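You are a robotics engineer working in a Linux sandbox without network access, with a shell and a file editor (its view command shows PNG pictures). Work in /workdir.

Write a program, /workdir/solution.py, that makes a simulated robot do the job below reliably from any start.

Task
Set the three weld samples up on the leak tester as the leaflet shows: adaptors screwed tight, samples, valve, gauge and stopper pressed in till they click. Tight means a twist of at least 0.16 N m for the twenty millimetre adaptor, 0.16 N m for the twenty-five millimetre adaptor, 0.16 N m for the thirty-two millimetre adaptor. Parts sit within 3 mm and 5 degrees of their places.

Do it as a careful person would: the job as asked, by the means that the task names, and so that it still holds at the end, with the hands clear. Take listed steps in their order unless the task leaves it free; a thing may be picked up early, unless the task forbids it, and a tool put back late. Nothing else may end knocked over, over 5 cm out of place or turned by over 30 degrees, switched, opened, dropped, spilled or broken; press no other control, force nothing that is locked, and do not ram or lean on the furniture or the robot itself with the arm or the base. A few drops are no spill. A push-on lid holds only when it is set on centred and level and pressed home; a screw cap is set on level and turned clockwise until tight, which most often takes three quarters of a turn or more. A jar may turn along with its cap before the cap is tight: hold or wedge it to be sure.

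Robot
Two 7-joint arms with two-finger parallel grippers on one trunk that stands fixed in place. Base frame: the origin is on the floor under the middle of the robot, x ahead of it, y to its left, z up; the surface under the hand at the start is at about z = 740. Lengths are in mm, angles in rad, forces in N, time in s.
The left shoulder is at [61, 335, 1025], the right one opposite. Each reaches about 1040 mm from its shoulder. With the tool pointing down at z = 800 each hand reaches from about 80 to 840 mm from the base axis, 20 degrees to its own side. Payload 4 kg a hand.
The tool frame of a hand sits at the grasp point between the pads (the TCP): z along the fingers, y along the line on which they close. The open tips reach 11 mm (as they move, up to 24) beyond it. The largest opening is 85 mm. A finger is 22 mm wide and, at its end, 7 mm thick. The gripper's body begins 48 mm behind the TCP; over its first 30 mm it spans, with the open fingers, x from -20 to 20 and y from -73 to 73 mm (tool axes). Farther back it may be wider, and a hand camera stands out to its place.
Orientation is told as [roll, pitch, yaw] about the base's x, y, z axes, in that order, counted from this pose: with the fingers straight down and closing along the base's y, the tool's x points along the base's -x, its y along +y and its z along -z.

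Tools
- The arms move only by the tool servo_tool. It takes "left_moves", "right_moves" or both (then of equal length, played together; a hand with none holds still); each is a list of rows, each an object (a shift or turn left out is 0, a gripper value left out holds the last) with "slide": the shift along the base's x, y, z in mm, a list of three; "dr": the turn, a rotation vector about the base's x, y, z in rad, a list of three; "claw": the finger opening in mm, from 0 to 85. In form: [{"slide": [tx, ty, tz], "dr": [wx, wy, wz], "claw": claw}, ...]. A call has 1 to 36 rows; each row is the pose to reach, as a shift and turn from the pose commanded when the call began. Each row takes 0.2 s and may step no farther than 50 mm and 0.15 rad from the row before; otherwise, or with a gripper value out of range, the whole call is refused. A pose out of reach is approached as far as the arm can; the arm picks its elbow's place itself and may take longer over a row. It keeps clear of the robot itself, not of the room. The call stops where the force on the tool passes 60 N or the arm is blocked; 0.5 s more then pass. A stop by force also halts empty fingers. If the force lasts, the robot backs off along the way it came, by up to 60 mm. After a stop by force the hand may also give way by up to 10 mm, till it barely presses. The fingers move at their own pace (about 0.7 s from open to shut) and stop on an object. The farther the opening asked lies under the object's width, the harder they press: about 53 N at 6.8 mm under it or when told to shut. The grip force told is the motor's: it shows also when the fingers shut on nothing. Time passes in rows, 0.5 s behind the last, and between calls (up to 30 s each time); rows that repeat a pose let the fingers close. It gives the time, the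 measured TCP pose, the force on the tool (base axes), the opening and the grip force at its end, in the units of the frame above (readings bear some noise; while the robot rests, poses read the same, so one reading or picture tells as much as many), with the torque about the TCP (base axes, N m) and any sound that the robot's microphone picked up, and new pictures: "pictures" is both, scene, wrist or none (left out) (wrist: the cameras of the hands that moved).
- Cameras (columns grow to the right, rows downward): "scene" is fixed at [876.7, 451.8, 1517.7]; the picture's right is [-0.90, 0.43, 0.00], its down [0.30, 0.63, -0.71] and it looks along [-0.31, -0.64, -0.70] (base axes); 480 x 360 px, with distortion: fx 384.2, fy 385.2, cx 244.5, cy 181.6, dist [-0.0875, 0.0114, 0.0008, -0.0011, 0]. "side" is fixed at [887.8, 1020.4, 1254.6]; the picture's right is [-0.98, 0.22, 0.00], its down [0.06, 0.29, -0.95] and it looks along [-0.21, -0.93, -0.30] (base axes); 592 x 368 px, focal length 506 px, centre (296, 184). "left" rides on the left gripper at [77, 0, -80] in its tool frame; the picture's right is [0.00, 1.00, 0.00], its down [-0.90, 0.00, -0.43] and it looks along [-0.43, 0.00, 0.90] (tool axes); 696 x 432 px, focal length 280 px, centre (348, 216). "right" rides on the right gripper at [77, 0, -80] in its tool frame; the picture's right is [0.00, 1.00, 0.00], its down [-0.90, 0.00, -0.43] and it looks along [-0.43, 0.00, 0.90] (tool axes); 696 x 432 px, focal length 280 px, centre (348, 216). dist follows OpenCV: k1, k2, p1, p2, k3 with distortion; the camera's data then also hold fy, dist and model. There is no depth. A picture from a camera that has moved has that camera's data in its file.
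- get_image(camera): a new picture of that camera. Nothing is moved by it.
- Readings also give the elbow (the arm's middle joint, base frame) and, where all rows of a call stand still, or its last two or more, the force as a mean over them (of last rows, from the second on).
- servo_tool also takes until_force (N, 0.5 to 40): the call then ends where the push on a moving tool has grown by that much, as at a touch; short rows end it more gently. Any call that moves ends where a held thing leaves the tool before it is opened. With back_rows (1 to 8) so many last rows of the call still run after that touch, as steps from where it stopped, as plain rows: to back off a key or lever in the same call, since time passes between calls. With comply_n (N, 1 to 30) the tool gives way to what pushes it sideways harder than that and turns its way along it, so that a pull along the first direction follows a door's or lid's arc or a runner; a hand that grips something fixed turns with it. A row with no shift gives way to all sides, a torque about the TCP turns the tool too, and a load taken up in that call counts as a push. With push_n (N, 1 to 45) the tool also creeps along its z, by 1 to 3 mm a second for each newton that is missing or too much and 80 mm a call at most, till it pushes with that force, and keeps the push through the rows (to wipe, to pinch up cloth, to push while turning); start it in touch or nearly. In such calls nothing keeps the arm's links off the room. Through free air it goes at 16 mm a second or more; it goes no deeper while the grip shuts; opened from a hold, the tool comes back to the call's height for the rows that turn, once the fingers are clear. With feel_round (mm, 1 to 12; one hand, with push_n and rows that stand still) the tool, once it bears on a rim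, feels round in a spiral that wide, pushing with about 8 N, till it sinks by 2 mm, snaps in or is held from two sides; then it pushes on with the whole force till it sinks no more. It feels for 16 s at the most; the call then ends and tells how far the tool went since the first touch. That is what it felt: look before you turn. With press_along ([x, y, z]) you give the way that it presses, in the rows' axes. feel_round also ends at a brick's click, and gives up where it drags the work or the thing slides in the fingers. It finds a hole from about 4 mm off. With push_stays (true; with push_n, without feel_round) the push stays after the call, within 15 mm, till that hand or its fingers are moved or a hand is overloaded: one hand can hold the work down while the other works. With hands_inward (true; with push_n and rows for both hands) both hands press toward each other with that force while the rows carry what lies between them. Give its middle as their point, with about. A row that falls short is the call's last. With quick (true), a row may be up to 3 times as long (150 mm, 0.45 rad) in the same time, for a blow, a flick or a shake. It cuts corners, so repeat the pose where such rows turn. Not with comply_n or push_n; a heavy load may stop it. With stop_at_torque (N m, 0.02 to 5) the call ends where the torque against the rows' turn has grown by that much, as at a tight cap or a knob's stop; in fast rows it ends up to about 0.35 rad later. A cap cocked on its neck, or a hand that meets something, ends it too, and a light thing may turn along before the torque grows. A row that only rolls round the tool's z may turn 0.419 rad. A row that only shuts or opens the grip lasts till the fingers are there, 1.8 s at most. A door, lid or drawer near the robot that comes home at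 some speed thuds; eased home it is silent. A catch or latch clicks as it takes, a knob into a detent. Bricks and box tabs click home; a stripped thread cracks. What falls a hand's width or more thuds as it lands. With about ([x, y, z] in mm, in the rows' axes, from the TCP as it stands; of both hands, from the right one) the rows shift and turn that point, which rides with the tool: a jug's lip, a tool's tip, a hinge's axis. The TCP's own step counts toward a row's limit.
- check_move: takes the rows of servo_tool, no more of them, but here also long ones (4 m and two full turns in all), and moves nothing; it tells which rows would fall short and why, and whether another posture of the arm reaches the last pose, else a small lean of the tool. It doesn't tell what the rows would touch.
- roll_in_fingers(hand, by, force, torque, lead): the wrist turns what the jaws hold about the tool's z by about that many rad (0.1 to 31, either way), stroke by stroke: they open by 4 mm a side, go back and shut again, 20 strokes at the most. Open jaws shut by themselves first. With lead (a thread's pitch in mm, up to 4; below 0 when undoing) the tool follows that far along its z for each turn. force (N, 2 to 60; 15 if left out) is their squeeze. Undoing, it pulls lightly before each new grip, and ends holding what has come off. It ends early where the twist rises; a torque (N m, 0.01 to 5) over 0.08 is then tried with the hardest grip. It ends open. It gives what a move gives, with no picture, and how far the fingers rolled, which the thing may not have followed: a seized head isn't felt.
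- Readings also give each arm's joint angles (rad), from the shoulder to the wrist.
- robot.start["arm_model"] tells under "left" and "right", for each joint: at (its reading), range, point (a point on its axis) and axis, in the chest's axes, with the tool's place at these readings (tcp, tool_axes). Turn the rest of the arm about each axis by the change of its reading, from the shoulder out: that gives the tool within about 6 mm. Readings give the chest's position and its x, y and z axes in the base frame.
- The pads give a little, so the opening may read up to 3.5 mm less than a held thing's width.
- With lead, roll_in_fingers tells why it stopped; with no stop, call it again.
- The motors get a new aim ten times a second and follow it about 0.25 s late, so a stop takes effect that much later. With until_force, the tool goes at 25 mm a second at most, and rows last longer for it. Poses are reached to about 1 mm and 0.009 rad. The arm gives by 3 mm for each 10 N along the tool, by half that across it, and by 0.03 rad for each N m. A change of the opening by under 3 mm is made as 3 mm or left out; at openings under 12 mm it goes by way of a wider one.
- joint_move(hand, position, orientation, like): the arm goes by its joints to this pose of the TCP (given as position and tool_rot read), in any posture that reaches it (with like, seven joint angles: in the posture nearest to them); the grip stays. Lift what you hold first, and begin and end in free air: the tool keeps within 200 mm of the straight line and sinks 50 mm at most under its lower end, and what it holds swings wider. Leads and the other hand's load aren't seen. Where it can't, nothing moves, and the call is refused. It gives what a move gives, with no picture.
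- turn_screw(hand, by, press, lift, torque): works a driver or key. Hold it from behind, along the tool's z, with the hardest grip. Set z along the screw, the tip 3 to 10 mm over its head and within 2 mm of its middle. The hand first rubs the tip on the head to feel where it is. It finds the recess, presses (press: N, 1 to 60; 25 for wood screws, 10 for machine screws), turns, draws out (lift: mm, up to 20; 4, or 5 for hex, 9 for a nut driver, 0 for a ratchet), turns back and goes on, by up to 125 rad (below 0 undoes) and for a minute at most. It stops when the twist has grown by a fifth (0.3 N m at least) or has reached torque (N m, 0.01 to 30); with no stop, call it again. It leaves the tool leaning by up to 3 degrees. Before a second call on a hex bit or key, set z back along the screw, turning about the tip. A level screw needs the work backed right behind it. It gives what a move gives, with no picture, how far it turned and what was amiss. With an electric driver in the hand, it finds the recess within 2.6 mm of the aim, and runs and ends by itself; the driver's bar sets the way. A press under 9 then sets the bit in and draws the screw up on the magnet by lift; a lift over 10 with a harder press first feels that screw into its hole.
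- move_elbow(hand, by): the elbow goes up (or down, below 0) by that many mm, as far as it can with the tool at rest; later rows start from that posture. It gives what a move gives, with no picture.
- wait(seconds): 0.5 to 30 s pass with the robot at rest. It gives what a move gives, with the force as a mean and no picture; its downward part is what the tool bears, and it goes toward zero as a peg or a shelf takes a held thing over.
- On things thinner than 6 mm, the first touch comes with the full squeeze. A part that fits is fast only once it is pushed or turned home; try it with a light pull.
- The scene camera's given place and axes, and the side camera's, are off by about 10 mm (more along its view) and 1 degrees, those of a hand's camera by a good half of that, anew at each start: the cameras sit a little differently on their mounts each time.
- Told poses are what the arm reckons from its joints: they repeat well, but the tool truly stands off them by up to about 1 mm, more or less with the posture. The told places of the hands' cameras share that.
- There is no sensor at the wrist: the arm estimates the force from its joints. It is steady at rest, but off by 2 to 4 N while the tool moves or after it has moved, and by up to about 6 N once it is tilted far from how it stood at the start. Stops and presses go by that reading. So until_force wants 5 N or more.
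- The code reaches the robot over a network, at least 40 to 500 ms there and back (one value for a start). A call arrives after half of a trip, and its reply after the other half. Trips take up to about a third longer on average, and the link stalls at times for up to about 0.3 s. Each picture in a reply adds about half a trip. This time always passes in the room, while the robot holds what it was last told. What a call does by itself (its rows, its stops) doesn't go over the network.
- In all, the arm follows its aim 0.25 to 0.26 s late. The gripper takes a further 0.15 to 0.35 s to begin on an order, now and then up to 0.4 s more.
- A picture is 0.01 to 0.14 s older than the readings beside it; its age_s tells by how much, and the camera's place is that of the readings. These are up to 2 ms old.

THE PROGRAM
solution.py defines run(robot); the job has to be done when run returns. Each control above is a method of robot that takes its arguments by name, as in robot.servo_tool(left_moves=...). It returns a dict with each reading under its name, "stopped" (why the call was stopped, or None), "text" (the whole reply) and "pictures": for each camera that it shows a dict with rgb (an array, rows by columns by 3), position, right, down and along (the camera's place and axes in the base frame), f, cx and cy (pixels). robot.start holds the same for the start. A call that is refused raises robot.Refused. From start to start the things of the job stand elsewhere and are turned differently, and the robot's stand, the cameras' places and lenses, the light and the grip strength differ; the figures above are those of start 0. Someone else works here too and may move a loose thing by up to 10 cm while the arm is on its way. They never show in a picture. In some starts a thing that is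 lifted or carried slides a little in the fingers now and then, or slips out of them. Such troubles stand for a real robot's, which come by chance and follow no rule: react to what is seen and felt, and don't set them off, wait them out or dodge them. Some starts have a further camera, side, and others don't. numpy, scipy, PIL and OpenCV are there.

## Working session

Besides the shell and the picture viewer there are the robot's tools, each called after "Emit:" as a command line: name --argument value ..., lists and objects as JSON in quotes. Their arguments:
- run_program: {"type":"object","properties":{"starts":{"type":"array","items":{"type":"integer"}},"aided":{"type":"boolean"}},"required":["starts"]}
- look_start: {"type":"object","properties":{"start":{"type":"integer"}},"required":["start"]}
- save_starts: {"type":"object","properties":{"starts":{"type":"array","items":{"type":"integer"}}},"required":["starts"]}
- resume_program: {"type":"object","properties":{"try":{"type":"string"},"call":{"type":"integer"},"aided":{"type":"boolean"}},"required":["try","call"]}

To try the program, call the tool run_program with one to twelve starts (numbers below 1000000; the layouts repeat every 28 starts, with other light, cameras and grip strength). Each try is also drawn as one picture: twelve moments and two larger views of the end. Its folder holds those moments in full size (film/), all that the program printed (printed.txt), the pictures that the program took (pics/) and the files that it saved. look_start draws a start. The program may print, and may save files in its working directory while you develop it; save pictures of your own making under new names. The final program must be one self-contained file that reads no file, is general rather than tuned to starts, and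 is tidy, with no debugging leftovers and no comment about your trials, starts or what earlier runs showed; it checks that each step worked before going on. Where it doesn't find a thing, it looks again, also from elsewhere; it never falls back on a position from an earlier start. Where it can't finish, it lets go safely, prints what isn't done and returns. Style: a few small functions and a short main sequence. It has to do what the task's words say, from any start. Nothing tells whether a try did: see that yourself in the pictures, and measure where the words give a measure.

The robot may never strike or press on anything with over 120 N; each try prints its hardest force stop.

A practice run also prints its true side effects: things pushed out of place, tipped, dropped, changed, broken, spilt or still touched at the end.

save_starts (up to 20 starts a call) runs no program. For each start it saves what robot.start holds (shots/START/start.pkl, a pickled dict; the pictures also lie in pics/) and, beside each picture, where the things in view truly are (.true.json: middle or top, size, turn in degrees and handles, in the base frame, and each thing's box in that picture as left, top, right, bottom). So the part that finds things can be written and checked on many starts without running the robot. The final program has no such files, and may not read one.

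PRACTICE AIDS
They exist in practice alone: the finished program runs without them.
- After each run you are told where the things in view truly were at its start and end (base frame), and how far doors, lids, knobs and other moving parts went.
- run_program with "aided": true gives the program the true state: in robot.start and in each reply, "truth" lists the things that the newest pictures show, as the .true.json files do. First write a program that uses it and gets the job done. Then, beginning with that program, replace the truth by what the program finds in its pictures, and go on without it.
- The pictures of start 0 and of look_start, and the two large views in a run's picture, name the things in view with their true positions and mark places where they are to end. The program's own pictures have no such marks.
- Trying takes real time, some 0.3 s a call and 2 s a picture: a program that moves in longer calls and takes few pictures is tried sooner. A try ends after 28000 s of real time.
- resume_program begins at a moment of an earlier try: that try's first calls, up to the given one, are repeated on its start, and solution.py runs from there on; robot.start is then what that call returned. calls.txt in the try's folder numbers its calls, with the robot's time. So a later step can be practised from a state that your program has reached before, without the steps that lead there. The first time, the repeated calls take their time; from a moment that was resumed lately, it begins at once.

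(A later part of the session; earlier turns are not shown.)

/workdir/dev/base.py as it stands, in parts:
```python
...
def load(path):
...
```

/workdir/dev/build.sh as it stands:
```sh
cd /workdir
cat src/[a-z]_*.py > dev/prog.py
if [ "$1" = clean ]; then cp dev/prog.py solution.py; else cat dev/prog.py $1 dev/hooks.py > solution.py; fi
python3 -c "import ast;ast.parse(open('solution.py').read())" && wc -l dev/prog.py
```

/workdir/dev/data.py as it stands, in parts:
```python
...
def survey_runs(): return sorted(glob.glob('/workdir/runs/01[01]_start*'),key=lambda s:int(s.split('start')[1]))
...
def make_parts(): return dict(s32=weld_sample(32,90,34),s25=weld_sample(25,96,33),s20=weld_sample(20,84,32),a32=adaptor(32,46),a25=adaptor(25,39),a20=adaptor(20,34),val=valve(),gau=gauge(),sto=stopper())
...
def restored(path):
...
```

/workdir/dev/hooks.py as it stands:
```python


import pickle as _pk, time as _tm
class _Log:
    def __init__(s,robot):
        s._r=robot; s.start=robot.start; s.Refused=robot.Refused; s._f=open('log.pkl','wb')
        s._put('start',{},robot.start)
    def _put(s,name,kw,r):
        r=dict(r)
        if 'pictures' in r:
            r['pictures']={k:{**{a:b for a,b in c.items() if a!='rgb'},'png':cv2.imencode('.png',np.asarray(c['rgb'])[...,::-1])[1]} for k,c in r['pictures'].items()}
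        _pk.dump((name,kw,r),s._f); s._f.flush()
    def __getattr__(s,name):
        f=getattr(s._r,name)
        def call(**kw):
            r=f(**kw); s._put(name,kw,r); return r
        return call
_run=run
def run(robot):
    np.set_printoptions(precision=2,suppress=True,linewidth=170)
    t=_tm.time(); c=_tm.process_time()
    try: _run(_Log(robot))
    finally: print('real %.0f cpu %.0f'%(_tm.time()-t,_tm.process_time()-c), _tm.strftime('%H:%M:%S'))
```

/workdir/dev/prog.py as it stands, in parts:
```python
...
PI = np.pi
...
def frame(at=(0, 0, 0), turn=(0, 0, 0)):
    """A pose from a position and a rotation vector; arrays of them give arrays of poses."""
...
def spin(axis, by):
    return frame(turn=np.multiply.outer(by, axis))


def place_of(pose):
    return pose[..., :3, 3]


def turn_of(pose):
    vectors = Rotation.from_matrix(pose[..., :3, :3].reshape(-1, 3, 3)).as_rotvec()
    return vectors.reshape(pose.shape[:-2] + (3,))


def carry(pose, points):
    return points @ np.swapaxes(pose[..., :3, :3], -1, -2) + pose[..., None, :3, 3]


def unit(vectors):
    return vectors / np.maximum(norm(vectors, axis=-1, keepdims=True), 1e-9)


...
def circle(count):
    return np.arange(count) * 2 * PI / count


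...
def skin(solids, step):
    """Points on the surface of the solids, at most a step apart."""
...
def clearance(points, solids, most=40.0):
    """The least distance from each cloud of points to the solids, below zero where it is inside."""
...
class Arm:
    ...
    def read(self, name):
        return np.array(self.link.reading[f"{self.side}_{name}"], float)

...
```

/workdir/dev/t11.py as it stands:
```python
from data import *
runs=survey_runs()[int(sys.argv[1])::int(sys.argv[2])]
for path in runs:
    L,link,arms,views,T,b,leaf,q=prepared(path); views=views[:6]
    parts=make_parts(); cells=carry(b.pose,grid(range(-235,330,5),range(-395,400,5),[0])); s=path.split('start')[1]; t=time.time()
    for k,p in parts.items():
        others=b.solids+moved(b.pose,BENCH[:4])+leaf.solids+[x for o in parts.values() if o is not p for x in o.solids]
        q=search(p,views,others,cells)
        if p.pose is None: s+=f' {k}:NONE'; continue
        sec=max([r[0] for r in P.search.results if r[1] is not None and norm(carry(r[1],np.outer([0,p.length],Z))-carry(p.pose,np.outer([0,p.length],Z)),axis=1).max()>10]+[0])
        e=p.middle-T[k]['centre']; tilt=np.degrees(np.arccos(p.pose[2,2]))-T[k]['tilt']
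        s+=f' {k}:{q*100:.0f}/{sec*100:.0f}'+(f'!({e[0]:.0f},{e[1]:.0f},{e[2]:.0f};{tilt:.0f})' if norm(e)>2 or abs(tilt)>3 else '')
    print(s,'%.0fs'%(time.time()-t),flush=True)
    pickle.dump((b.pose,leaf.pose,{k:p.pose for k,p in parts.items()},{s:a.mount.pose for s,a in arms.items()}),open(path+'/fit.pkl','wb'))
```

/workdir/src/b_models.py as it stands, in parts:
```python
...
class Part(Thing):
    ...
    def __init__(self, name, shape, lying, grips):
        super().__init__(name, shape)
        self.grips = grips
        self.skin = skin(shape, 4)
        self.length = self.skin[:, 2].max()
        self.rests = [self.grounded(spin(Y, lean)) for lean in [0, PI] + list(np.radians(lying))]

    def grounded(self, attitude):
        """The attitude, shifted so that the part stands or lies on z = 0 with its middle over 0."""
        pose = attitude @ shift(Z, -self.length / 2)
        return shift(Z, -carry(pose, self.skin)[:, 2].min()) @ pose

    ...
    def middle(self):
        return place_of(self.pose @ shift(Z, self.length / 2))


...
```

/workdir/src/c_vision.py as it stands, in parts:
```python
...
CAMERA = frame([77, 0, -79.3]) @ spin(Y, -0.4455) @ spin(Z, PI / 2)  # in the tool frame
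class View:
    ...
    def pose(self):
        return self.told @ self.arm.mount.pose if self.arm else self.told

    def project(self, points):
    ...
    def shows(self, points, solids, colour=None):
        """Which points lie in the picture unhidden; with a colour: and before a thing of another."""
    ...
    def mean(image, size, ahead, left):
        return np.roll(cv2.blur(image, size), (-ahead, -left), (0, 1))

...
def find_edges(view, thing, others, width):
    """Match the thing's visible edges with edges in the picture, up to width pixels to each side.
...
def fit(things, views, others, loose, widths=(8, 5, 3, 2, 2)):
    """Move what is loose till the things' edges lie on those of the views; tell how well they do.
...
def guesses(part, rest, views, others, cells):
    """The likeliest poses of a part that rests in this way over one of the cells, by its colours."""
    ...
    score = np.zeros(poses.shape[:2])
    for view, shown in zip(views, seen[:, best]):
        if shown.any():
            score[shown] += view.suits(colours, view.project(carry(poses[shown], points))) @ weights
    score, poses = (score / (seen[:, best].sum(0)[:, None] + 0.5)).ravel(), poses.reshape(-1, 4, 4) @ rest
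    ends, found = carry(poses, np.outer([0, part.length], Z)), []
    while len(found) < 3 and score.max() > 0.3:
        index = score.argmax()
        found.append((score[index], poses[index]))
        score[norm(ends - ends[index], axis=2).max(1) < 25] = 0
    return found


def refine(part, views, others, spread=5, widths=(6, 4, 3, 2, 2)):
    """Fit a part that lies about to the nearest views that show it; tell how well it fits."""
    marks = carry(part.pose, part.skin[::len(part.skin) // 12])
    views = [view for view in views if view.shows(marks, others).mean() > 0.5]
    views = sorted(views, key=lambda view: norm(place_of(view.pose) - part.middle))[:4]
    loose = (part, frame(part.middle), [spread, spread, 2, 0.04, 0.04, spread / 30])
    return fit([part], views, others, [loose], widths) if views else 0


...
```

View /workdir/dev/m.png

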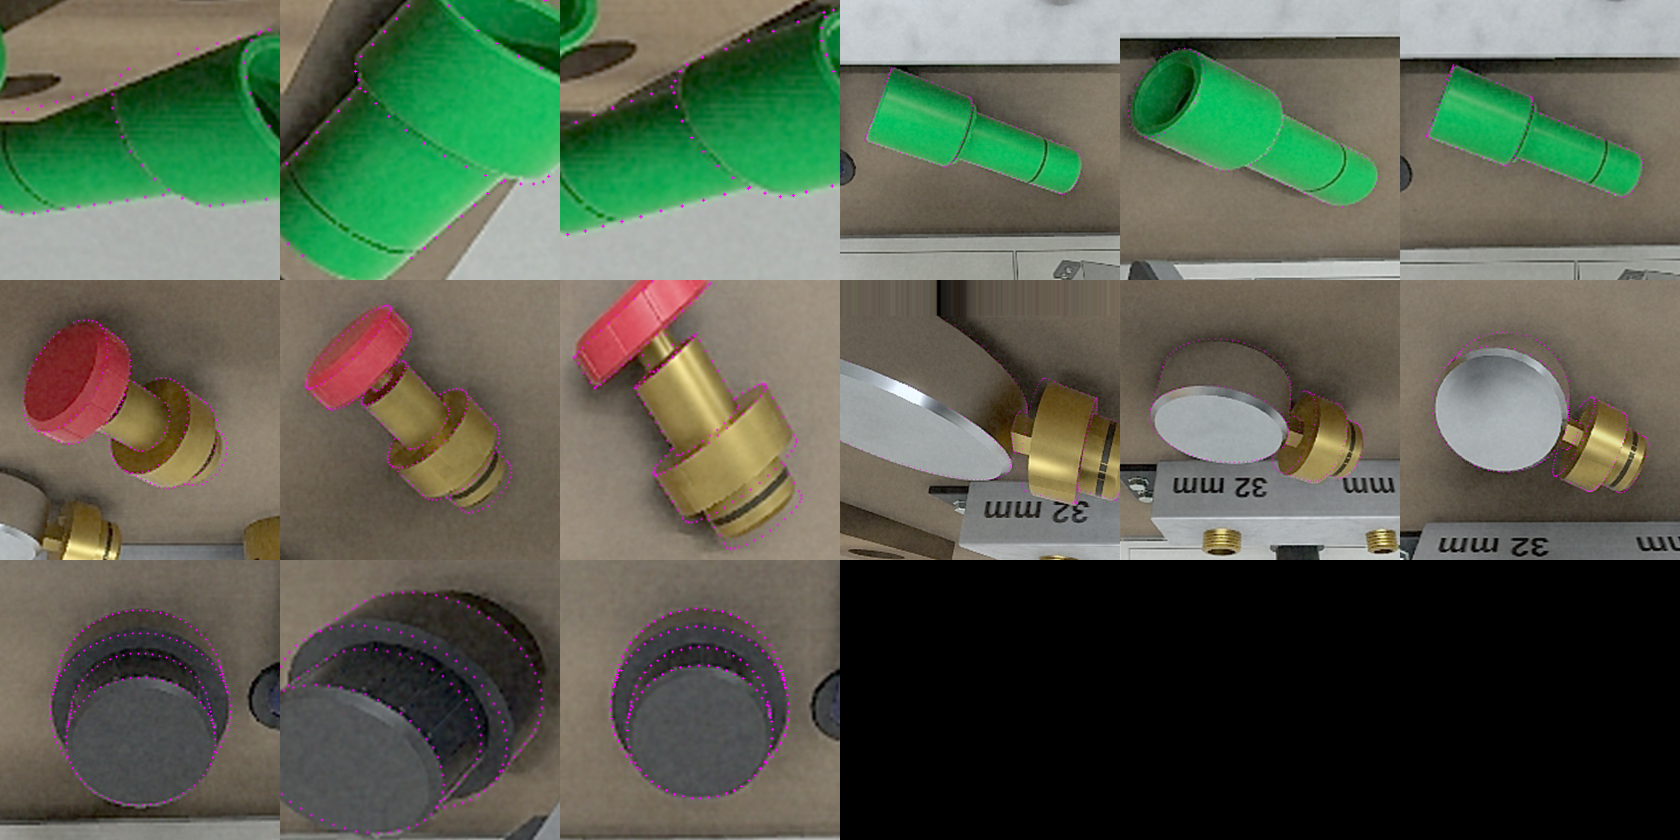

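```bash
cd /workdir; python3 - <<'E'
s=open('src/c_vision.py').read()
i=s.index("def refine(")
s=s[:i]+'''def refine(part, views, others, level):
    """Fit a loose part to the nearest views that show it; tell how well it fits.

    If it then lies nearly as it would on the table's top (at this level), it is taken to do so."""
    marks = carry(part.pose, part.skin[::len(part.skin) // 12])
    views = [view for view in views if view.shows(marks, others).mean() > 0.5]
    views = sorted(views, key=lambda view: norm(place_of(view.pose) - part.middle))[:4]
    if not views:
        return 0
    quality = fit([part], views, others, [(part, frame(part.middle), [5, 5, 2, 0.04, 0.04, 0.2])], (6, 4, 3, 2))
    rests = (frame([*part.middle[:2], level], np.outer(circle(240), Z))[:, None] @ part.rests).reshape(-1, 4, 4)
    ends = np.outer([0, part.length], Z)
    errors = norm(carry(rests, ends) - carry(part.pose, ends), axis=2).max(1)
    if errors.min() < 3.5:
        part.pose = rests[np.argmin(errors - rests[:, :3, 0] @ part.pose[:3, 0])]
        quality = fit([part], views, others, [(part, frame(part.middle), [3, 3, 0, 0, 0, 0.1])], (3, 2, 2))
    return quality


def search(part, views, others, cells):
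    """Put the part where it best fits the views, over one of the cells; tell how well it fits."""
    results = [(0, None)]
    for part.pose in [guess for rest in part.rests for guess in guesses(part, rest, views, others, cells)]:
        quality = refine(part, views, others, cells[0, 2])
        if clearance(carry(part.pose, part.skin), others) > -6:
            results.append((quality - 0.05 * (part.pose[2, 2] < -0.5), part.pose))
    search.results = results
    quality, part.pose = max(results, key=lambda result: result[0])
    return quality


'''
s=s.replace("found.append((score[index], poses[index]))","found.append(poses[index])")
open('src/c_vision.py','w').write(s)
s=open('src/b_models.py').read()
s=s.replace("self.rests = [self.grounded(spin(Y, lean)) for lean in [0, PI] + list(np.radians(lying))]","self.rests = np.array([self.grounded(spin(Y, lean)) for lean in np.radians([0, 180] + lying)])")
open('src/b_models.py','w').write(s)
E
sh dev/build.sh; python3 dev/t11.py 0 2 & python3 dev/t11.py 1 2; wait
cat > dev/t15.py <<'E'
from data import *
R={}; BI=[]
def collect(views,b,leaf,parts,T):
    for k,p in parts.items():
        others=b.solids+leaf.solids+[x for o in parts.values() if o is not p for x in o.solids]
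        refine(p,views,others,740)
        if norm(p.middle-T[k]['centre'])>4: continue
        R.setdefault((k,'e'),[]).append(np.r_[(p.middle-T[k]['centre'])@p.pose[:3,2],p.middle[2]-T[k]['centre'][2]])
        for v in views:
            if norm(place_of(v.pose)-p.middle)>430: continue
            pts,n,f,m,w=find_edges(v,p,others,3)
            if len(m)<5: continue
            r=np.sum(n*(f-v.project(carry(p.pose,pts))),1); cols=[]; used=np.zeros(len(pts),bool)
            for s in p.shape:
                loc=carry(inv(s.pose),pts); on=(abs(np.hypot(loc[:,0],loc[:,1])-s.half[0])<.02)&(abs(loc[:,2])<s.half[2]+.02)&~used; used|=on
                for d in (unit(loc*[1,1,0]),(loc[:,2:]<-s.half[2]+.01)*Z,(loc[:,2:]>s.half[2]-.01)*Z):
                    cols.append(np.sum(n*(v.project(carry(p.pose,pts+(d*on[:,None])@s.pose[:3,:3].T))-v.project(carry(p.pose,pts))),1))
            R.setdefault((k,'J'),[]).append((np.array(cols).T[m>.3],r[m>.3]))
for path in survey_runs():
    views,T,b,leaf,parts,arms=restored(path); collect(views,b,leaf,parts,T)
    L=load(path+'/log.pkl')
    for v in views:
        r=L[v.k][2]; v.arm.link.reading=r; t=v.told@inv(CAMERA); BI.append((path[-2:],v.arm.side[0],np.r_[place_of(t)-place_of(v.arm.pose),1000*turn_of(t@inv(v.arm.pose))],np.r_[place_of(inv(v.arm.pose)@t),1000*turn_of(inv(v.arm.pose)@t)]))
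for k in make_parts():
    J=np.concatenate([x[0] for x in R[k,'J']]); y=np.concatenate([x[1] for x in R[k,'J']])
    print(k,np.mean(R[k,'e'],0),'r,low,high',least_squares(lambda x:np.r_[J@x-y,x],np.zeros(J.shape[1]),loss='cauchy',f_scale=.5).x.reshape(-1,3).round(1).tolist())
for key in list(dict.fromkeys(b[:2] for b in BI))[:6]:
    w=np.array([b[2] for b in BI if b[:2]==key]); print(key,'world',w.mean(0),w.std(0))
print('tool',np.mean([b[3] for b in BI],0))
E
python3 dev/t15.py
```

```text
677 dev/prog.py
1 s32:44/22 s25:44/22 s20:52/21 a32:33/11 a25:33/18 a20:34/10 val:39/13!(2,-1,-1;0) gau:28/16 sto:43/38 9s
0 s32:45/21 s25:48/29 s20:55/24!(0,-2,0;0) a32:41/13!(0,-3,-0;0) a25:34/17 a20:34/15 val:30/18 gau:32/20 sto:41/36 9s
2 s32:50/26!(-0,0,-2;0) s25:52/28!(-0,-1,-2;-0) s20:51/24!(-0,-0,-2;0) a32:48/17!(-0,-2,-2;0) a25:44/19!(0,-1,-2;0) a20:41/21 val:43/16!(-1,-1,-2;0) gau:35/15 sto:32/31!(0,-1,-7;0) 9s
3 s32:55/14 s25:56/26 s20:49/24 a32:44/21 a25:48/18 a20:43/15 val:40/13!(-2,1,-1;0) gau:33/18 sto:54/45 9s
5 s32:46/23 s25:57/24 s20:46/23 a32:39/18 a25:40/15 a20:38/13 val:42/22 gau:31/21 sto:43/37 9s
4 s32:59/40 s25:57/24 s20:55/29 a32:50/17 a25:50/21 a20:49/14 val:42/11 gau:34/16 sto:44/41 9s
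7 s32:46/20!(1,-3,0;0) s25:55/19 s20:57/21 a32:41/19 a25:47/28 a20:47/15 val:45/13 gau:35/11 sto:47/39 9s
6 s32:61/30 s25:69/33 s20:65/29 a32:47/20 a25:49/22 a20:50/15 val:50/15 gau:38/16 sto:55/50 10s
8 s32:63/28 s25:61/30 s20:59/23 a32:48/16 a25:44/24 a20:44/22 val:49/21 gau:40/18 sto:54/47 8s
9 s32:54/26 s25:56/30 s20:64/21 a32:53/23 a25:49/20 a20:46/15 val:43/23 gau:37/24 sto:51/44 9s
11 s32:46/27 s25:48/24 s20:51/25 a32:44/21 a25:43/18 a20:39/15 val:34/19 gau:29/14 sto:48/42 8s
10 s32:59/30 s25:62/30 s20:61/28 a32:50/15 a25:45/21 a20:46/24 val:48/16 gau:41/21 sto:56/50 10s
13 s32:54/25 s25:65/32 s20:56/24 a32:43/18 a25:43/23 a20:46/16 val:47/18!(-1,2,-1;0) gau:41/15!(0,2,-1;2) sto:51/43 9s
12 s32:45/18!(-0,-2,1;0) s25:49/27 s20:50/24 a32:32/15 a25:39/16!(1,-2,1;0) a20:36/17 val:36/14!(3,-2,0;0) gau:36/12!(2,-2,1;0) sto:42/35 8s
14 s32:56/27 s25:53/27 s20:56/24 a32:48/18 a25:46/19 a20:40/15 val:37/13 gau:32/23 sto:49/42 9s
s32 [0.38 0.08] r,low,high [[-0.1, 0.3, 0.4], [-0.4, 0.7, -0.6]]
s25 [ 0.07 -0.72] r,low,high [[-0.1, 0.6, 0.3], [-0.2, 1.0, -0.3]]
s20 [-0.31 -0.08] r,low,high [[-0.1, 0.7, 0.3], [-0.2, 0.2, -0.5]]
a32 [-0.2 -0.2] r,low,high [[-0.4, -0.1, 2.0], [0.2, 0.5, -0.5], [0.0, -2.3, -2.4]]
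a25 [0.05 0.05] r,low,high [[-0.6, -1.3, 1.1], [0.1, -0.3, -1.0], [0.0, -2.7, -2.8]]
a20 [0.05 0.05] r,low,high [[-0.6, -1.0, 1.6], [0.1, 0.0, -0.8], [-0.0, -2.3, -2.4]]
val [-1.22 -0.21] r,low,high [[-0.7, 1.6, 1.0], [-0.6, 0.9, -0.5], [-0.6, -0.7, -0.5], [-0.9, -1.5, -0.1], [-1.0, -0.6, 0.5]]
gau [-0.2  -0.12] r,low,high [[-0.3, 0.9, 0.0], [-0.6, 0.2, -1.4], [-0.3, -2.0, 2.5], [-1.0, 15.1, 0.3]]
sto [0. 0.] r,low,high [[-0.2, 0.3, -0.0], [-0.3, -1.3, -1.1], [-0.2, -4.3, -0.1]]
('t0', 'r') world [ 0.37  0.36 -0.01 -2.56 -0.88 -0.66] [0.27 0.17 0.09 0.83 0.94 0.53]
('t0', 'l') world [ 0.37  0.05 -0.37 -2.72 -1.12  0.  ] [0.29 0.18 0.15 0.6  0.78 0.37]
('t1', 'r') world [ 0.18 -0.75 -0.09  0.76 -3.66 -0.22] [0.19 0.17 0.21 0.94 0.71 0.43]
('t1', 'l') world [-0.23 -0.16 -0.6   1.16 -3.63  0.17] [0.29 0.25 0.14 0.51 0.98 0.56]
('t2', 'r') world [-0.05 -0.78 -0.08 -0.15 -0.11 -0.26] [0.09 0.14 0.19 0.62 1.06 0.8 ]
('t2', 'l') world [-0.4  -0.21 -0.47 -0.36  0.01 -0.44] [0.22 0.32 0.07 0.84 0.55 0.75]
tool [-0.24  0.03  0.25  0.09  0.74 -0.33]/workdir/dev/t11.py:11: RuntimeWarning: invalid value encountered in arccos
  e=p.middle-T[k]['centre']; tilt=np.degrees(np.arccos(p.pose[2,2]))-T[k]['tilt']
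/workdir/dev/t11.py:11: RuntimeWarning: invalid value encountered in arccos
  e=p.middle-T[k]['centre']; tilt=np.degrees(np.arccos(p.pose[2,2]))-T[k]['tilt']
```

```bash
cd /workdir; cat dev/build.sh; wc -l src/*.py dev/hooks.py; cat src/a_geometry.py src/b_models.py
```

```text
cd /workdir
cat src/[a-z]_*.py > dev/prog.py
if [ "$1" = clean ]; then cp dev/prog.py solution.py; else cat dev/prog.py $1 dev/hooks.py > solution.py; fi
python3 -c "import ast;ast.parse(open('solution.py').read())" && wc -l dev/prog.py
  166 src/a_geometry.py
   94 src/b_models.py
  216 src/c_vision.py
  142 src/d_arm.py
   59 src/e_job.py
   23 dev/hooks.py
  700 total
"""Set three weld samples up on the leak tester: adaptors, then samples, then valve, gauge, stopper.

Every thing is a set of boxes and cylinders. These models are fitted to the pictures of the hand
cameras, and the same models tell which grips and arm moves are free. Units: mm, rad, N.
"""
import itertools
from collections import namedtuple

import cv2
import numpy as np
from numpy.linalg import inv, norm
from scipy.optimize import least_squares
from scipy.spatial.transform import Rotation

X, Y, Z = np.eye(3)
PI = np.pi
TABLE_HEIGHT = 740.0
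GREEN, BLUE, RED, GREY, BLACK, BRASS, WOOD = range(7)  # the most telling colours first


# ---------------------------------------------------------------- geometry

def frame(at=(0, 0, 0), turn=(0, 0, 0)):
    """A pose from a position and a rotation vector; arrays of them give arrays of poses."""
    at, turn = np.broadcast_arrays(np.asarray(at, float), np.asarray(turn, float))
    pose = np.zeros(at.shape[:-1] + (4, 4))
    matrices = Rotation.from_rotvec(turn.reshape(-1, 3).copy()).as_matrix()
    pose[..., :3, :3] = matrices.reshape(at.shape + (3,))
    pose[..., :3, 3] = at
    pose[..., 3, 3] = 1
    return pose


def shift(axis, by):
    return frame(at=np.multiply.outer(by, axis))


def spin(axis, by):
    return frame(turn=np.multiply.outer(by, axis))


def place_of(pose):
    return pose[..., :3, 3]


def turn_of(pose):
    vectors = Rotation.from_matrix(pose[..., :3, :3].reshape(-1, 3, 3)).as_rotvec()
    return vectors.reshape(pose.shape[:-2] + (3,))


def carry(pose, points):
    return points @ np.swapaxes(pose[..., :3, :3], -1, -2) + pose[..., None, :3, 3]


def unit(vectors):
    return vectors / np.maximum(norm(vectors, axis=-1, keepdims=True), 1e-9)


def swing(start, end):
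    """The rotation vector that takes one direction to another by the shortest way."""
    axis = np.cross(start, end)
    return unit(axis) * np.arctan2(norm(axis, axis=-1), np.sum(start * end, -1))[..., None]


def grid(*ranges):
    return np.array(list(itertools.product(*ranges)), float)


def circle(count):
    return np.arange(count) * 2 * PI / count


Solid = namedtuple("Solid", "pose half round colour")


def box(x, y, z, colour=BLACK):
    low, high = np.sort([x, y, z]).T
    return Solid(frame((low + high) / 2), (high - low) / 2, False, colour)


def tube(radius, z, colour=BLACK, at=(0, 0)):
    half = np.array([radius, radius, (z[1] - z[0]) / 2])
    return Solid(frame([*at, np.mean(z)]), half, True, colour)


def rod(start, end, radius, colour=BLACK):
    along = np.subtract(end, start)
    pose = frame(start, swing(Z, along + 1e-6 * X))
    return moved(pose, [tube(radius, (0, norm(along)), colour)])[0]


def moved(pose, solids):
    return [solid._replace(pose=pose @ solid.pose) for solid in solids]


def skin(solids, step):
    """Points on the surface of the solids, at most a step apart."""
    points = []
    for solid in solids:
        ticks = [np.linspace(-h, h, int(np.ceil(2 * h / step)) + 1) for h in solid.half]
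        if solid.round:
            angle, z = grid(circle(int(2 * PI * solid.half[0] / step) + 4), ticks[2]).T
            local = np.c_[solid.half[0] * np.cos(angle), solid.half[0] * np.sin(angle), z]
        else:
            local = grid(*ticks)
            local = local[(abs(local) > solid.half - 1e-6).any(1)]
        points.append(carry(solid.pose, local))
    return np.concatenate(points)


def clearance(points, solids, most=40.0):
    """The least distance from each cloud of points to the solids, below zero where it is inside."""
    flat = points.reshape(-1, 3).astype(np.float32).T.copy()
    low, high = flat.min(1) - most, flat.max(1) + most
    least = np.full(flat.shape[1], most, np.float32)
    for solid in solids:
        axes, middle = solid.pose[:3, :3].astype(np.float32), place_of(solid.pose)
        extent = abs(axes) @ solid.half
        if (middle - extent > high).any() or (middle + extent < low).any():
            continue
        x, y, z = abs(axes.T @ flat - (middle @ axes).astype(np.float32)[:, None])
        a, b, c = solid.half.tolist()
        side = np.sqrt(x * x + y * y) - a if solid.round else np.maximum(x - a, y - b)
        np.minimum(least, np.maximum(side, z - c), out=least)
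    return least.reshape(points.shape[:-1]).min(-1)


def cast(eye, points, solids):
    """What each ray from the eye through a point meets first: (share of the way, index or -1)."""
    nearest, which = np.full(len(points), np.inf), np.full(len(points), -1)
    for index, solid in enumerate(solids):
        start = (eye - place_of(solid.pose)) @ solid.pose[:3, :3]
        way = ((points - eye) @ solid.pose[:3, :3] + 1e-9).T
        ends = np.array([-solid.half - start, solid.half - start])[..., None] / way
        enter, leave = ends.min(0).max(0), ends.max(0).min(0)
        if solid.round:
            square = way[0] ** 2 + way[1] ** 2
            middle = -(start[:2] @ way[:2]) / square
            chord = middle ** 2 - (start[:2] @ start[:2] - solid.half[0] ** 2) / square
            chord = np.sqrt(np.maximum(chord, 0))
            enter, leave = np.maximum(enter, middle - chord), np.minimum(leave, middle + chord)
        hit = (enter < leave) & (enter > 0) & (enter < nearest)
        nearest[hit], which[hit] = enter[hit], index
    return nearest, which


def edges(solid, eye, step):
    """Points on a solid's edges and outline as seen from the eye, and the edges' directions."""
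    def line(middle, axis):
        count = int(2 * solid.half @ axis / step + 0.5)
        along = (np.arange(count) - (count - 1) / 2) * step
        return middle + np.outer(along, axis), np.tile(axis, (count, 1))

    if solid.round:
        radius, _, half = solid.half
        x, y, _ = (eye - place_of(solid.pose)) @ solid.pose[:3, :3]
        rim = spin(Z, circle(int(2 * PI * radius / step) + 6))[:, :3, :3]
        pieces = [(rim @ [radius, 0, end], rim @ Y) for end in (-half, half)]
        grazing = np.arctan2(y, x) + np.array([-1, 1]) * np.arccos(min(radius / (np.hypot(x, y) + 1e-9), 1))
        pieces += [line(radius * side, Z) for side in spin(Z, grazing)[:, :3, 0]]
    else:
        pieces = [line(np.roll([0, a, b], k) * solid.half, np.eye(3)[k]) for k in range(3) for a in (-1, 1) for b in (-1, 1)]
    points, directions = map(np.concatenate, zip(*pieces))
    return carry(solid.pose, points), directions @ solid.pose[:3, :3].T


# ---------------------------------------------------------------- the things of the job

class Thing:
    """Solids with a pose in the base frame; the pose is None as long as it isn't known."""

    def __init__(self, name, shape, pose=None):
        self.name, self.shape, self.pose = name, shape, pose

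    @property
    def solids(self):
        return [] if self.pose is None else moved(self.pose, self.shape)


class Part(Thing):
    """A loose part. Its z axis runs from the end that is put in to the end that stays on top."""

    def __init__(self, name, shape, lying, grips):
        super().__init__(name, shape)
        self.grips = grips
        self.skin = skin(shape, 4)
        self.length = self.skin[:, 2].max()
        self.rests = np.array([self.grounded(spin(Y, lean)) for lean in np.radians([0, 180] + lying)])

    def grounded(self, attitude):
        """The attitude, shifted so that the part stands or lies on z = 0 with its middle over 0."""
        pose = attitude @ shift(Z, -self.length / 2)
        return shift(Z, -carry(pose, self.skin)[:, 2].min()) @ pose

    @property
    def middle(self):
        return place_of(self.pose @ shift(Z, self.length / 2))


Grip = namedtuple("Grip", "low high width spins")


def adaptor(bore, width):
    shape = [tube(width / 2, (0, 28), BRASS), tube(width / 2 - 1, (28, 32), BLUE), tube(bore / 2, (32, 32.1), BRASS)]
    return Part(f"{bore} mm adaptor", shape, [-90], [Grip(0, 28, width, circle(24))])


def weld_sample(bore, length, socket):
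    neck = length - socket
    shape = [tube(bore / 2, (0, neck), GREEN), tube(bore / 2 + 4.5, (neck, length), GREEN)]
    grips = [Grip(neck, length, bore + 9, circle(24)), Grip(0, neck, bore, circle(24))]
    return Part(f"{bore} mm sample", shape, [-90 + np.degrees(4.5 / neck)], grips)


def valve():
    shape = [tube(9.8, (0, 12), BRASS), tube(14.5, (12, 26), BRASS), tube(8, (26, 44), BRASS),
             tube(3, (44, 50), BRASS), tube(15, (50, 58), RED)]
    return Part("valve", shape, [-89], [Grip(12, 26, 29, circle(24)), Grip(50, 58, 30, circle(24))])


def gauge():
    case = moved(frame([0, 0, 56], PI / 2 * Y), [tube(25, (-10, 10), GREY)])
    shape = [tube(12.3, (0, 12), BRASS), tube(17, (12, 26), BRASS), tube(6, (26, 31), BRASS)] + case
    grips = [Grip(12, 26, 34, circle(24)), Grip(50, 62, 50, [0, PI]), Grip(42, 70, 20, [PI / 2, -PI / 2])]
    return Part("gauge", shape, [-96], grips)


def stopper():
    shape = [tube(15.8, (0, 12)), tube(20.5, (12, 26)), tube(15, (26, 40))]
    return Part("stopper", shape, [-90], [Grip(12, 26, 41, circle(24)), Grip(26, 40, 30, circle(24))])


def finger_reach(gap):
    """How far the finger tips stand beyond the tool's point at this opening."""
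    return np.sqrt(57.15 ** 2 - (gap / 2 - 5.3) ** 2) - 32.6


def hand_solids(gap):
    """The gripper in its tool frame; the two pads come first."""
    tip, half = finger_reach(gap), gap / 2
    finger = [box((-11, 11), (half, half + 6.5), (tip - 37.5, tip)),
              box((-8, 8), (half + 6.5, half + 12.5), (tip - 45, tip - 6.5)),
              box((-14, 14), (half + 2, half + 31), (tip - 58, tip - 44)),
              box((-19, 19), (0, half + 31), (-88, tip - 54))]
    return [solid for part in finger for solid in [part] + moved(spin(Z, PI), [part])] + [
        box((-20, 20), (-42, 42), (-100, -48)), box((-55, 40), (-30, 30), (-125, -85)),
        tube(38, (-200, -100)), box((62, 98), (-16, 16), (-140, -82)),
        box((35, 72), (-46, 46), (-168, -138))]


NIPPLES = {20: (90, 6.6), 25: (0, 8.35), 32: (-90, 10.5)}  # bore: place along the tester, radius
TESTER = [box((-28, 28), (-125, 125), (0, 32), GREY)] + [
    tube(radius, (32, 43), BRASS, at=(0, along)) for along, radius in NIPPLES.values()]
TABLE = box((-225, 325), (-385, 385), (-30, 0), WOOD)
BENCH = [box((-22, 22), (-150, 150), (0, 7)), box((28, 78), (-7, 7), (0, 23), BLUE),
         box((-125, 75), (217, 273), (0, 17), WOOD), box((-125, 75), (-273, -217), (0, 17), WOOD),
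         box((330, 500), (-2000, 2000), (-740, 2000), GREY), TABLE]
LEAFLET = moved(frame([-96.5, 0, 4], PI / 6 * Y), [box((0, 2), (-210, 210), (0, 299), GREY)])
```

```bash
cd /workdir; cat src/c_vision.py
```

```text
# ---------------------------------------------------------------- seeing

CAMERA = frame([77, 0, -79.3]) @ spin(Y, -0.4455) @ spin(Z, PI / 2)  # in the tool frame


class View:
    """One picture; that of a hand's camera also knows the arm and how the hand stood."""

    def __init__(self, picture, arm=None):
        self.rgb, self.arm = np.asarray(picture["rgb"]), arm
        axes = np.transpose([picture["right"], picture["down"], picture["along"]])
        self.told = frame(picture["position"], Rotation.from_matrix(axes).as_rotvec())
        self.focal, self.middle = picture["f"], np.array([picture["cx"], picture["cy"]]) - 0.5
        self.bend = picture.get("dist", [0, 0])[:2]
        self.hand = moved(arm.pose, hand_solids(arm.gap)[:8]) if arm else []

    @property
    def pose(self):
        return self.told @ self.arm.mount.pose if self.arm else self.told

    def project(self, points):
        pose = self.pose
        local = (points - place_of(pose)) @ pose[:3, :3]
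        flat = local[..., :2] / np.maximum(local[..., 2:], 1)
        if any(self.bend):
            square = np.minimum(np.sum(flat ** 2, -1, keepdims=True), 2)
            flat = flat * (1 + self.bend[0] * square + self.bend[1] * square ** 2)
        return (flat * self.focal + self.middle).astype(np.float32)

    def rays(self, pixels):
        return unit(np.c_[(pixels - self.middle) / self.focal, np.ones(len(pixels))]) @ self.pose[:3, :3].T

    def shows(self, points, solids, colour=None):
        """Which points lie in the picture unhidden; with a colour: and before a thing of another."""
        eye, pixels = place_of(self.pose), self.project(points)
        share, hit = cast(eye, points, solids + self.hand)
        shown = (1 - share) * norm(points - eye, axis=1) < 1
        if colour is not None:
            shown &= np.array([solid.colour for solid in solids + self.hand] + [colour])[hit] != colour
        return shown & (pixels > 3).all(1) & (pixels < np.array(self.rgb.shape[1::-1]) - 4).all(1)

    def learn_colours(self, table):
        """How well each pixel suits each colour, judged against the colour of the table's top."""
        def over(value, low, high):
            return np.clip((value - low) / (high - low), 0, 1)

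        self.light = cv2.GaussianBlur(self.rgb.astype(np.float32), (0, 0), 0.7) / np.float32(table.mean())
        level = np.log((self.light * table.mean() + 8) / (table + 8)).astype(np.float32)
        red, bright, blue = level[..., 0] - level[..., 1], level[..., 1], level[..., 2] - level[..., 1]
        neutral = over(blue - red, 0.12, 0.28) * over(red, -0.6, -0.4) * over(blue, 0.65, 0.45)
        maps = {GREEN: over(red, -0.4, -0.8) * over(blue, 0.1, -0.2), BLUE: over(blue, 0.4, 0.65) * over(red, 0.3, 0),
                RED: over(red, 0.35, 0.7), BRASS: over(blue, -0.1, -0.3) * over(red, -0.5, -0.3),
                BLACK: np.maximum(neutral * over(bright, 0.2, -0.2), over(bright, -1, -1.4)),
                GREY: neutral * over(bright, -0.6, -0.2)}
        maps[WOOD] = over(np.hypot(red, blue), 0.25, 0.12)
        self.colours = [np.uint8(255 * maps[colour]) for colour in sorted(maps)]

    def suits(self, colours, pixels):
        """How well the pixels (last but one axis: one for each colour) suit the colours, 0 to 1."""
        result = np.zeros(pixels.shape[:-1], np.float32)
        for colour in set(colours):
            result[..., colours == colour] = sample(self.colours[colour], pixels[..., colours == colour, :]) / 255
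        return result


def sample(image, pixels):
    flat = np.ascontiguousarray(pixels, np.float32).reshape(-1, pixels.shape[-2], 2)
    values = cv2.remap(image, flat, None, cv2.INTER_LINEAR)
    return values.reshape(pixels.shape[:-1] + image.shape[2:])


def guess_bench(views):
    """Roughly where the tester is: a pale bar of its size with the brown top all round it."""
    def mean(image, size, ahead, left):
        return np.roll(cv2.blur(image, size), (-ahead, -left), (0, 1))

    cells = grid(range(-700, 700, 5), range(-700, 700, 5), [32]).reshape(280, 280, 3)
    found = []
    for heading in np.radians(range(-90, 90, 5)):
        points, score = carry(frame([550, 100, TABLE_HEIGHT], heading * Z), cells), 0
        for view in views:
            pale = np.log(view.rgb[..., 2].astype(np.float32) + 30)
            flat = cv2.remap(pale, view.project(points), None, cv2.INTER_LINEAR, borderMode=cv2.BORDER_REPLICATE)
            steps = [mean(flat, (16, 8), 0, v) - mean(flat, (16, 5), u, v) for u in (-11, 11) for v in (-16, 0, 16)]
            steps += [mean(flat, (16, 8), 0, 16 * end) - mean(flat, (5, 8), 0, 31 * end) for end in (-1, 1)]
            contrast = np.clip(np.sort(steps, 0)[:3].mean(0), 0, 0.7)
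            score = score + cv2.dilate(contrast, np.ones((7, 7))) + 0.2 * contrast
        found.append((score.max(), frame(points.reshape(-1, 3)[score.argmax()] - 32 * Z, heading * Z)))
    return max(found, key=lambda entry: entry[0])[1]


def find_edges(view, thing, others, width):
    """Match the thing's visible edges with edges in the picture, up to width pixels to each side.

    Gives the model's points, the edges' normals, the pixels found and how good each one is."""
    eye, own = place_of(view.pose), thing.solids
    step = max(norm(eye - place_of(thing.pose)) / 80, max(solid.half.max() for solid in own) / 25)
    points, directions = map(np.concatenate, zip(*(edges(solid, eye, step) for solid in own)))
    seen = view.shows(points, own + others)
    points, pixels = points[seen], view.project(points[seen])
    along = unit(view.project(points + directions[seen]) - pixels)
    normals = along @ np.array([[0, 1], [-1, 0]])
    hits = cast(eye, eye + view.rays(np.r_[pixels - 1.5 * normals, pixels + 1.5 * normals]), own + others + view.hand)[1]
    sides = np.array([solid.colour for solid in own] + [-1])[np.where(hits < len(own), hits, -1)].reshape(2, -1)
    keep = (sides.max(0) >= 0) & (hits.reshape(2, -1) < len(own + others)).all(0)
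    points, pixels, along, normals, sides = points[keep], pixels[keep], along[keep], normals[keep], sides[:, keep]
    if not keep.any():
        return points, normals, pixels, np.zeros(0), np.zeros(0)
    offsets = np.arange(-width - 2, width + 2.1, 0.5)
    lines = pixels + offsets[:, None, None] * normals
    profile = sum(sample(view.light, lines + aside * along) for aside in (-1.2, 0, 1.2)) / 3
    slope = norm(profile[2:] - profile[:-2], axis=2)
    before, here, after = slope[2:-4], slope[3:-3], slope[4:-2]
    merit = here / (here + 0.05 + 0.05 * profile[4:-4].mean(2)) * (here >= np.maximum(before, after))
    for side, other, beside in ((*sides, lines[:-8]), (*sides[::-1], lines[8:])):
        match = view.suits(np.where(side < 0, other, side), beside)
        merit = merit * (0.25 + 0.75 * np.where(side < 0, 1 - match, match))
    best = np.argmax(merit / (1 + (offsets[4:-4, None] / width) ** 2), 0), np.arange(len(points))
    peak = 0.25 * (after - before)[best] / np.maximum((2 * here - before - after)[best], 1e-6)
    worth = np.where(sides[0] == sides[1], 0.3, 1.0)
    found = pixels + (offsets[4:-4][best[0]] + np.clip(peak, -0.5, 0.5))[:, None] * normals
    return carry(inv(thing.pose), points), normals, found, merit[best], worth


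def fit(things, views, others, loose, widths=(8, 5, 3, 2, 2)):
    """Move what is loose till the things' edges lie on those of the views; tell how well they do.

    loose lists (thing or camera mount, frame to move it in, spread of its six freedoms)."""
    def put(change):
        for (item, pivot, spread), home, part in zip(loose, homes, change.reshape(-1, 6)):
            item.pose = pivot @ frame(*(part * spread).reshape(2, 3)) @ inv(pivot) @ home

    def misses(change):
        put(change)
        return np.concatenate([np.sum(normals * (view.project(carry(thing.pose, points)) - found), 1)
                               for view, thing, points, normals, found, _, _ in matches])

    homes, change = [item.pose for item, _, _ in loose], np.zeros(6 * len(loose))
    for width in widths:
        matches = [(view, thing, *find_edges(view, thing, others + [
            solid for other in things if other is not thing for solid in other.solids], width))
                   for view in views for thing in things]
        merit, worth = (np.concatenate([match[k] for match in matches]) for k in (5, 6))
        miss = misses(change)
        slopes = np.array([(misses(change + nudge) - miss) / 0.02 for nudge in 0.02 * np.eye(len(change))])
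        step = np.zeros(len(change))
        for scale in (width / 2, width / 3, width / 4):
            weighted = slopes * merit * worth / (1 + ((miss + step @ slopes) / scale) ** 2) / width
            step = -np.linalg.solve(weighted @ slopes.T + np.eye(len(change)), weighted @ miss + change)
        change = change + step
        miss = misses(change)
    return np.sum(worth * merit / (1 + miss ** 4)) / (worth.sum() + 10)


def guesses(part, rest, views, others, cells):
    """The likeliest poses of a part that rests in this way over one of the cells, by its colours."""
    eye, below = 5000 * Z, grid(range(-48, 49, 6), range(-24, 25, 6), [0])
    share, hit = cast(eye, below, moved(rest, part.shape))
    points = eye + (below[hit >= 0] - eye) * share[hit >= 0, None]
    colours = np.array([solid.colour for solid in part.shape])[hit[hit >= 0]]
    weights = 1 / np.bincount(colours)[colours] / len(set(colours))
    telling = points[colours == colours.min()]
    anchor = telling[norm(telling - telling.mean(0), axis=1).argmin()]
    spots = cells + anchor[2] * Z
    suit = np.array([view.suits(np.array([colours.min()]), view.project(spots[:, None]))[:, 0] for view in views])
    spots, suit = spots[suit.max(0) > 0.5], suit[:, suit.max(0) > 0.5]
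    seen = np.array([view.shows(spots, others, colours.min()) for view in views])
    support = (suit * seen).sum(0) / (seen.sum(0) + 0.5)
    best = np.argsort(-support)[:min(500, np.sum(support > 0.3))]
    if not len(best):
        return []
    poses = frame(spots[best, None], np.outer(circle(20), Z)) @ frame(-anchor)
    score = np.zeros(poses.shape[:2])
    for view, shown in zip(views, seen[:, best]):
        if shown.any():
            score[shown] += view.suits(colours, view.project(carry(poses[shown], points))) @ weights
    score, poses = (score / (seen[:, best].sum(0)[:, None] + 0.5)).ravel(), poses.reshape(-1, 4, 4) @ rest
    ends, found = carry(poses, np.outer([0, part.length], Z)), []
    while len(found) < 3 and score.max() > 0.3:
        index = score.argmax()
        found.append(poses[index])
        score[norm(ends - ends[index], axis=2).max(1) < 25] = 0
    return found


def refine(part, views, others, level):
    """Fit a loose part to the nearest views that show it; tell how well it fits.

    If it then lies nearly as it would on the table's top (at this level), it is taken to do so."""
    marks = carry(part.pose, part.skin[::len(part.skin) // 12])
    views = [view for view in views if view.shows(marks, others).mean() > 0.5]
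    views = sorted(views, key=lambda view: norm(place_of(view.pose) - part.middle))[:4]
    if not views:
        return 0
    quality = fit([part], views, others, [(part, frame(part.middle), [5, 5, 2, 0.04, 0.04, 0.2])], (6, 4, 3, 2))
    rests = (frame([*part.middle[:2], level], np.outer(circle(240), Z))[:, None] @ part.rests).reshape(-1, 4, 4)
    ends = np.outer([0, part.length], Z)
    errors = norm(carry(rests, ends) - carry(part.pose, ends), axis=2).max(1)
    if errors.min() < 3.5:
        part.pose = rests[np.argmin(errors - rests[:, :3, 0] @ part.pose[:3, 0])]
        quality = fit([part], views, others, [(part, frame(part.middle), [3, 3, 0, 0, 0, 0.1])], (3, 2, 2))
    return quality


def search(part, views, others, cells):
    """Put the part where it best fits the views, over one of the cells; tell how well it fits."""
    results = [(0, None)]
    for part.pose in [guess for rest in part.rests for guess in guesses(part, rest, views, others, cells)]:
        quality = refine(part, views, others, cells[0, 2])
        if clearance(carry(part.pose, part.skin), others) > -6:
            results.append((quality - 0.05 * (part.pose[2, 2] < -0.5), part.pose))
    search.results = results
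    quality, part.pose = max(results, key=lambda result: result[0])
    return quality
```

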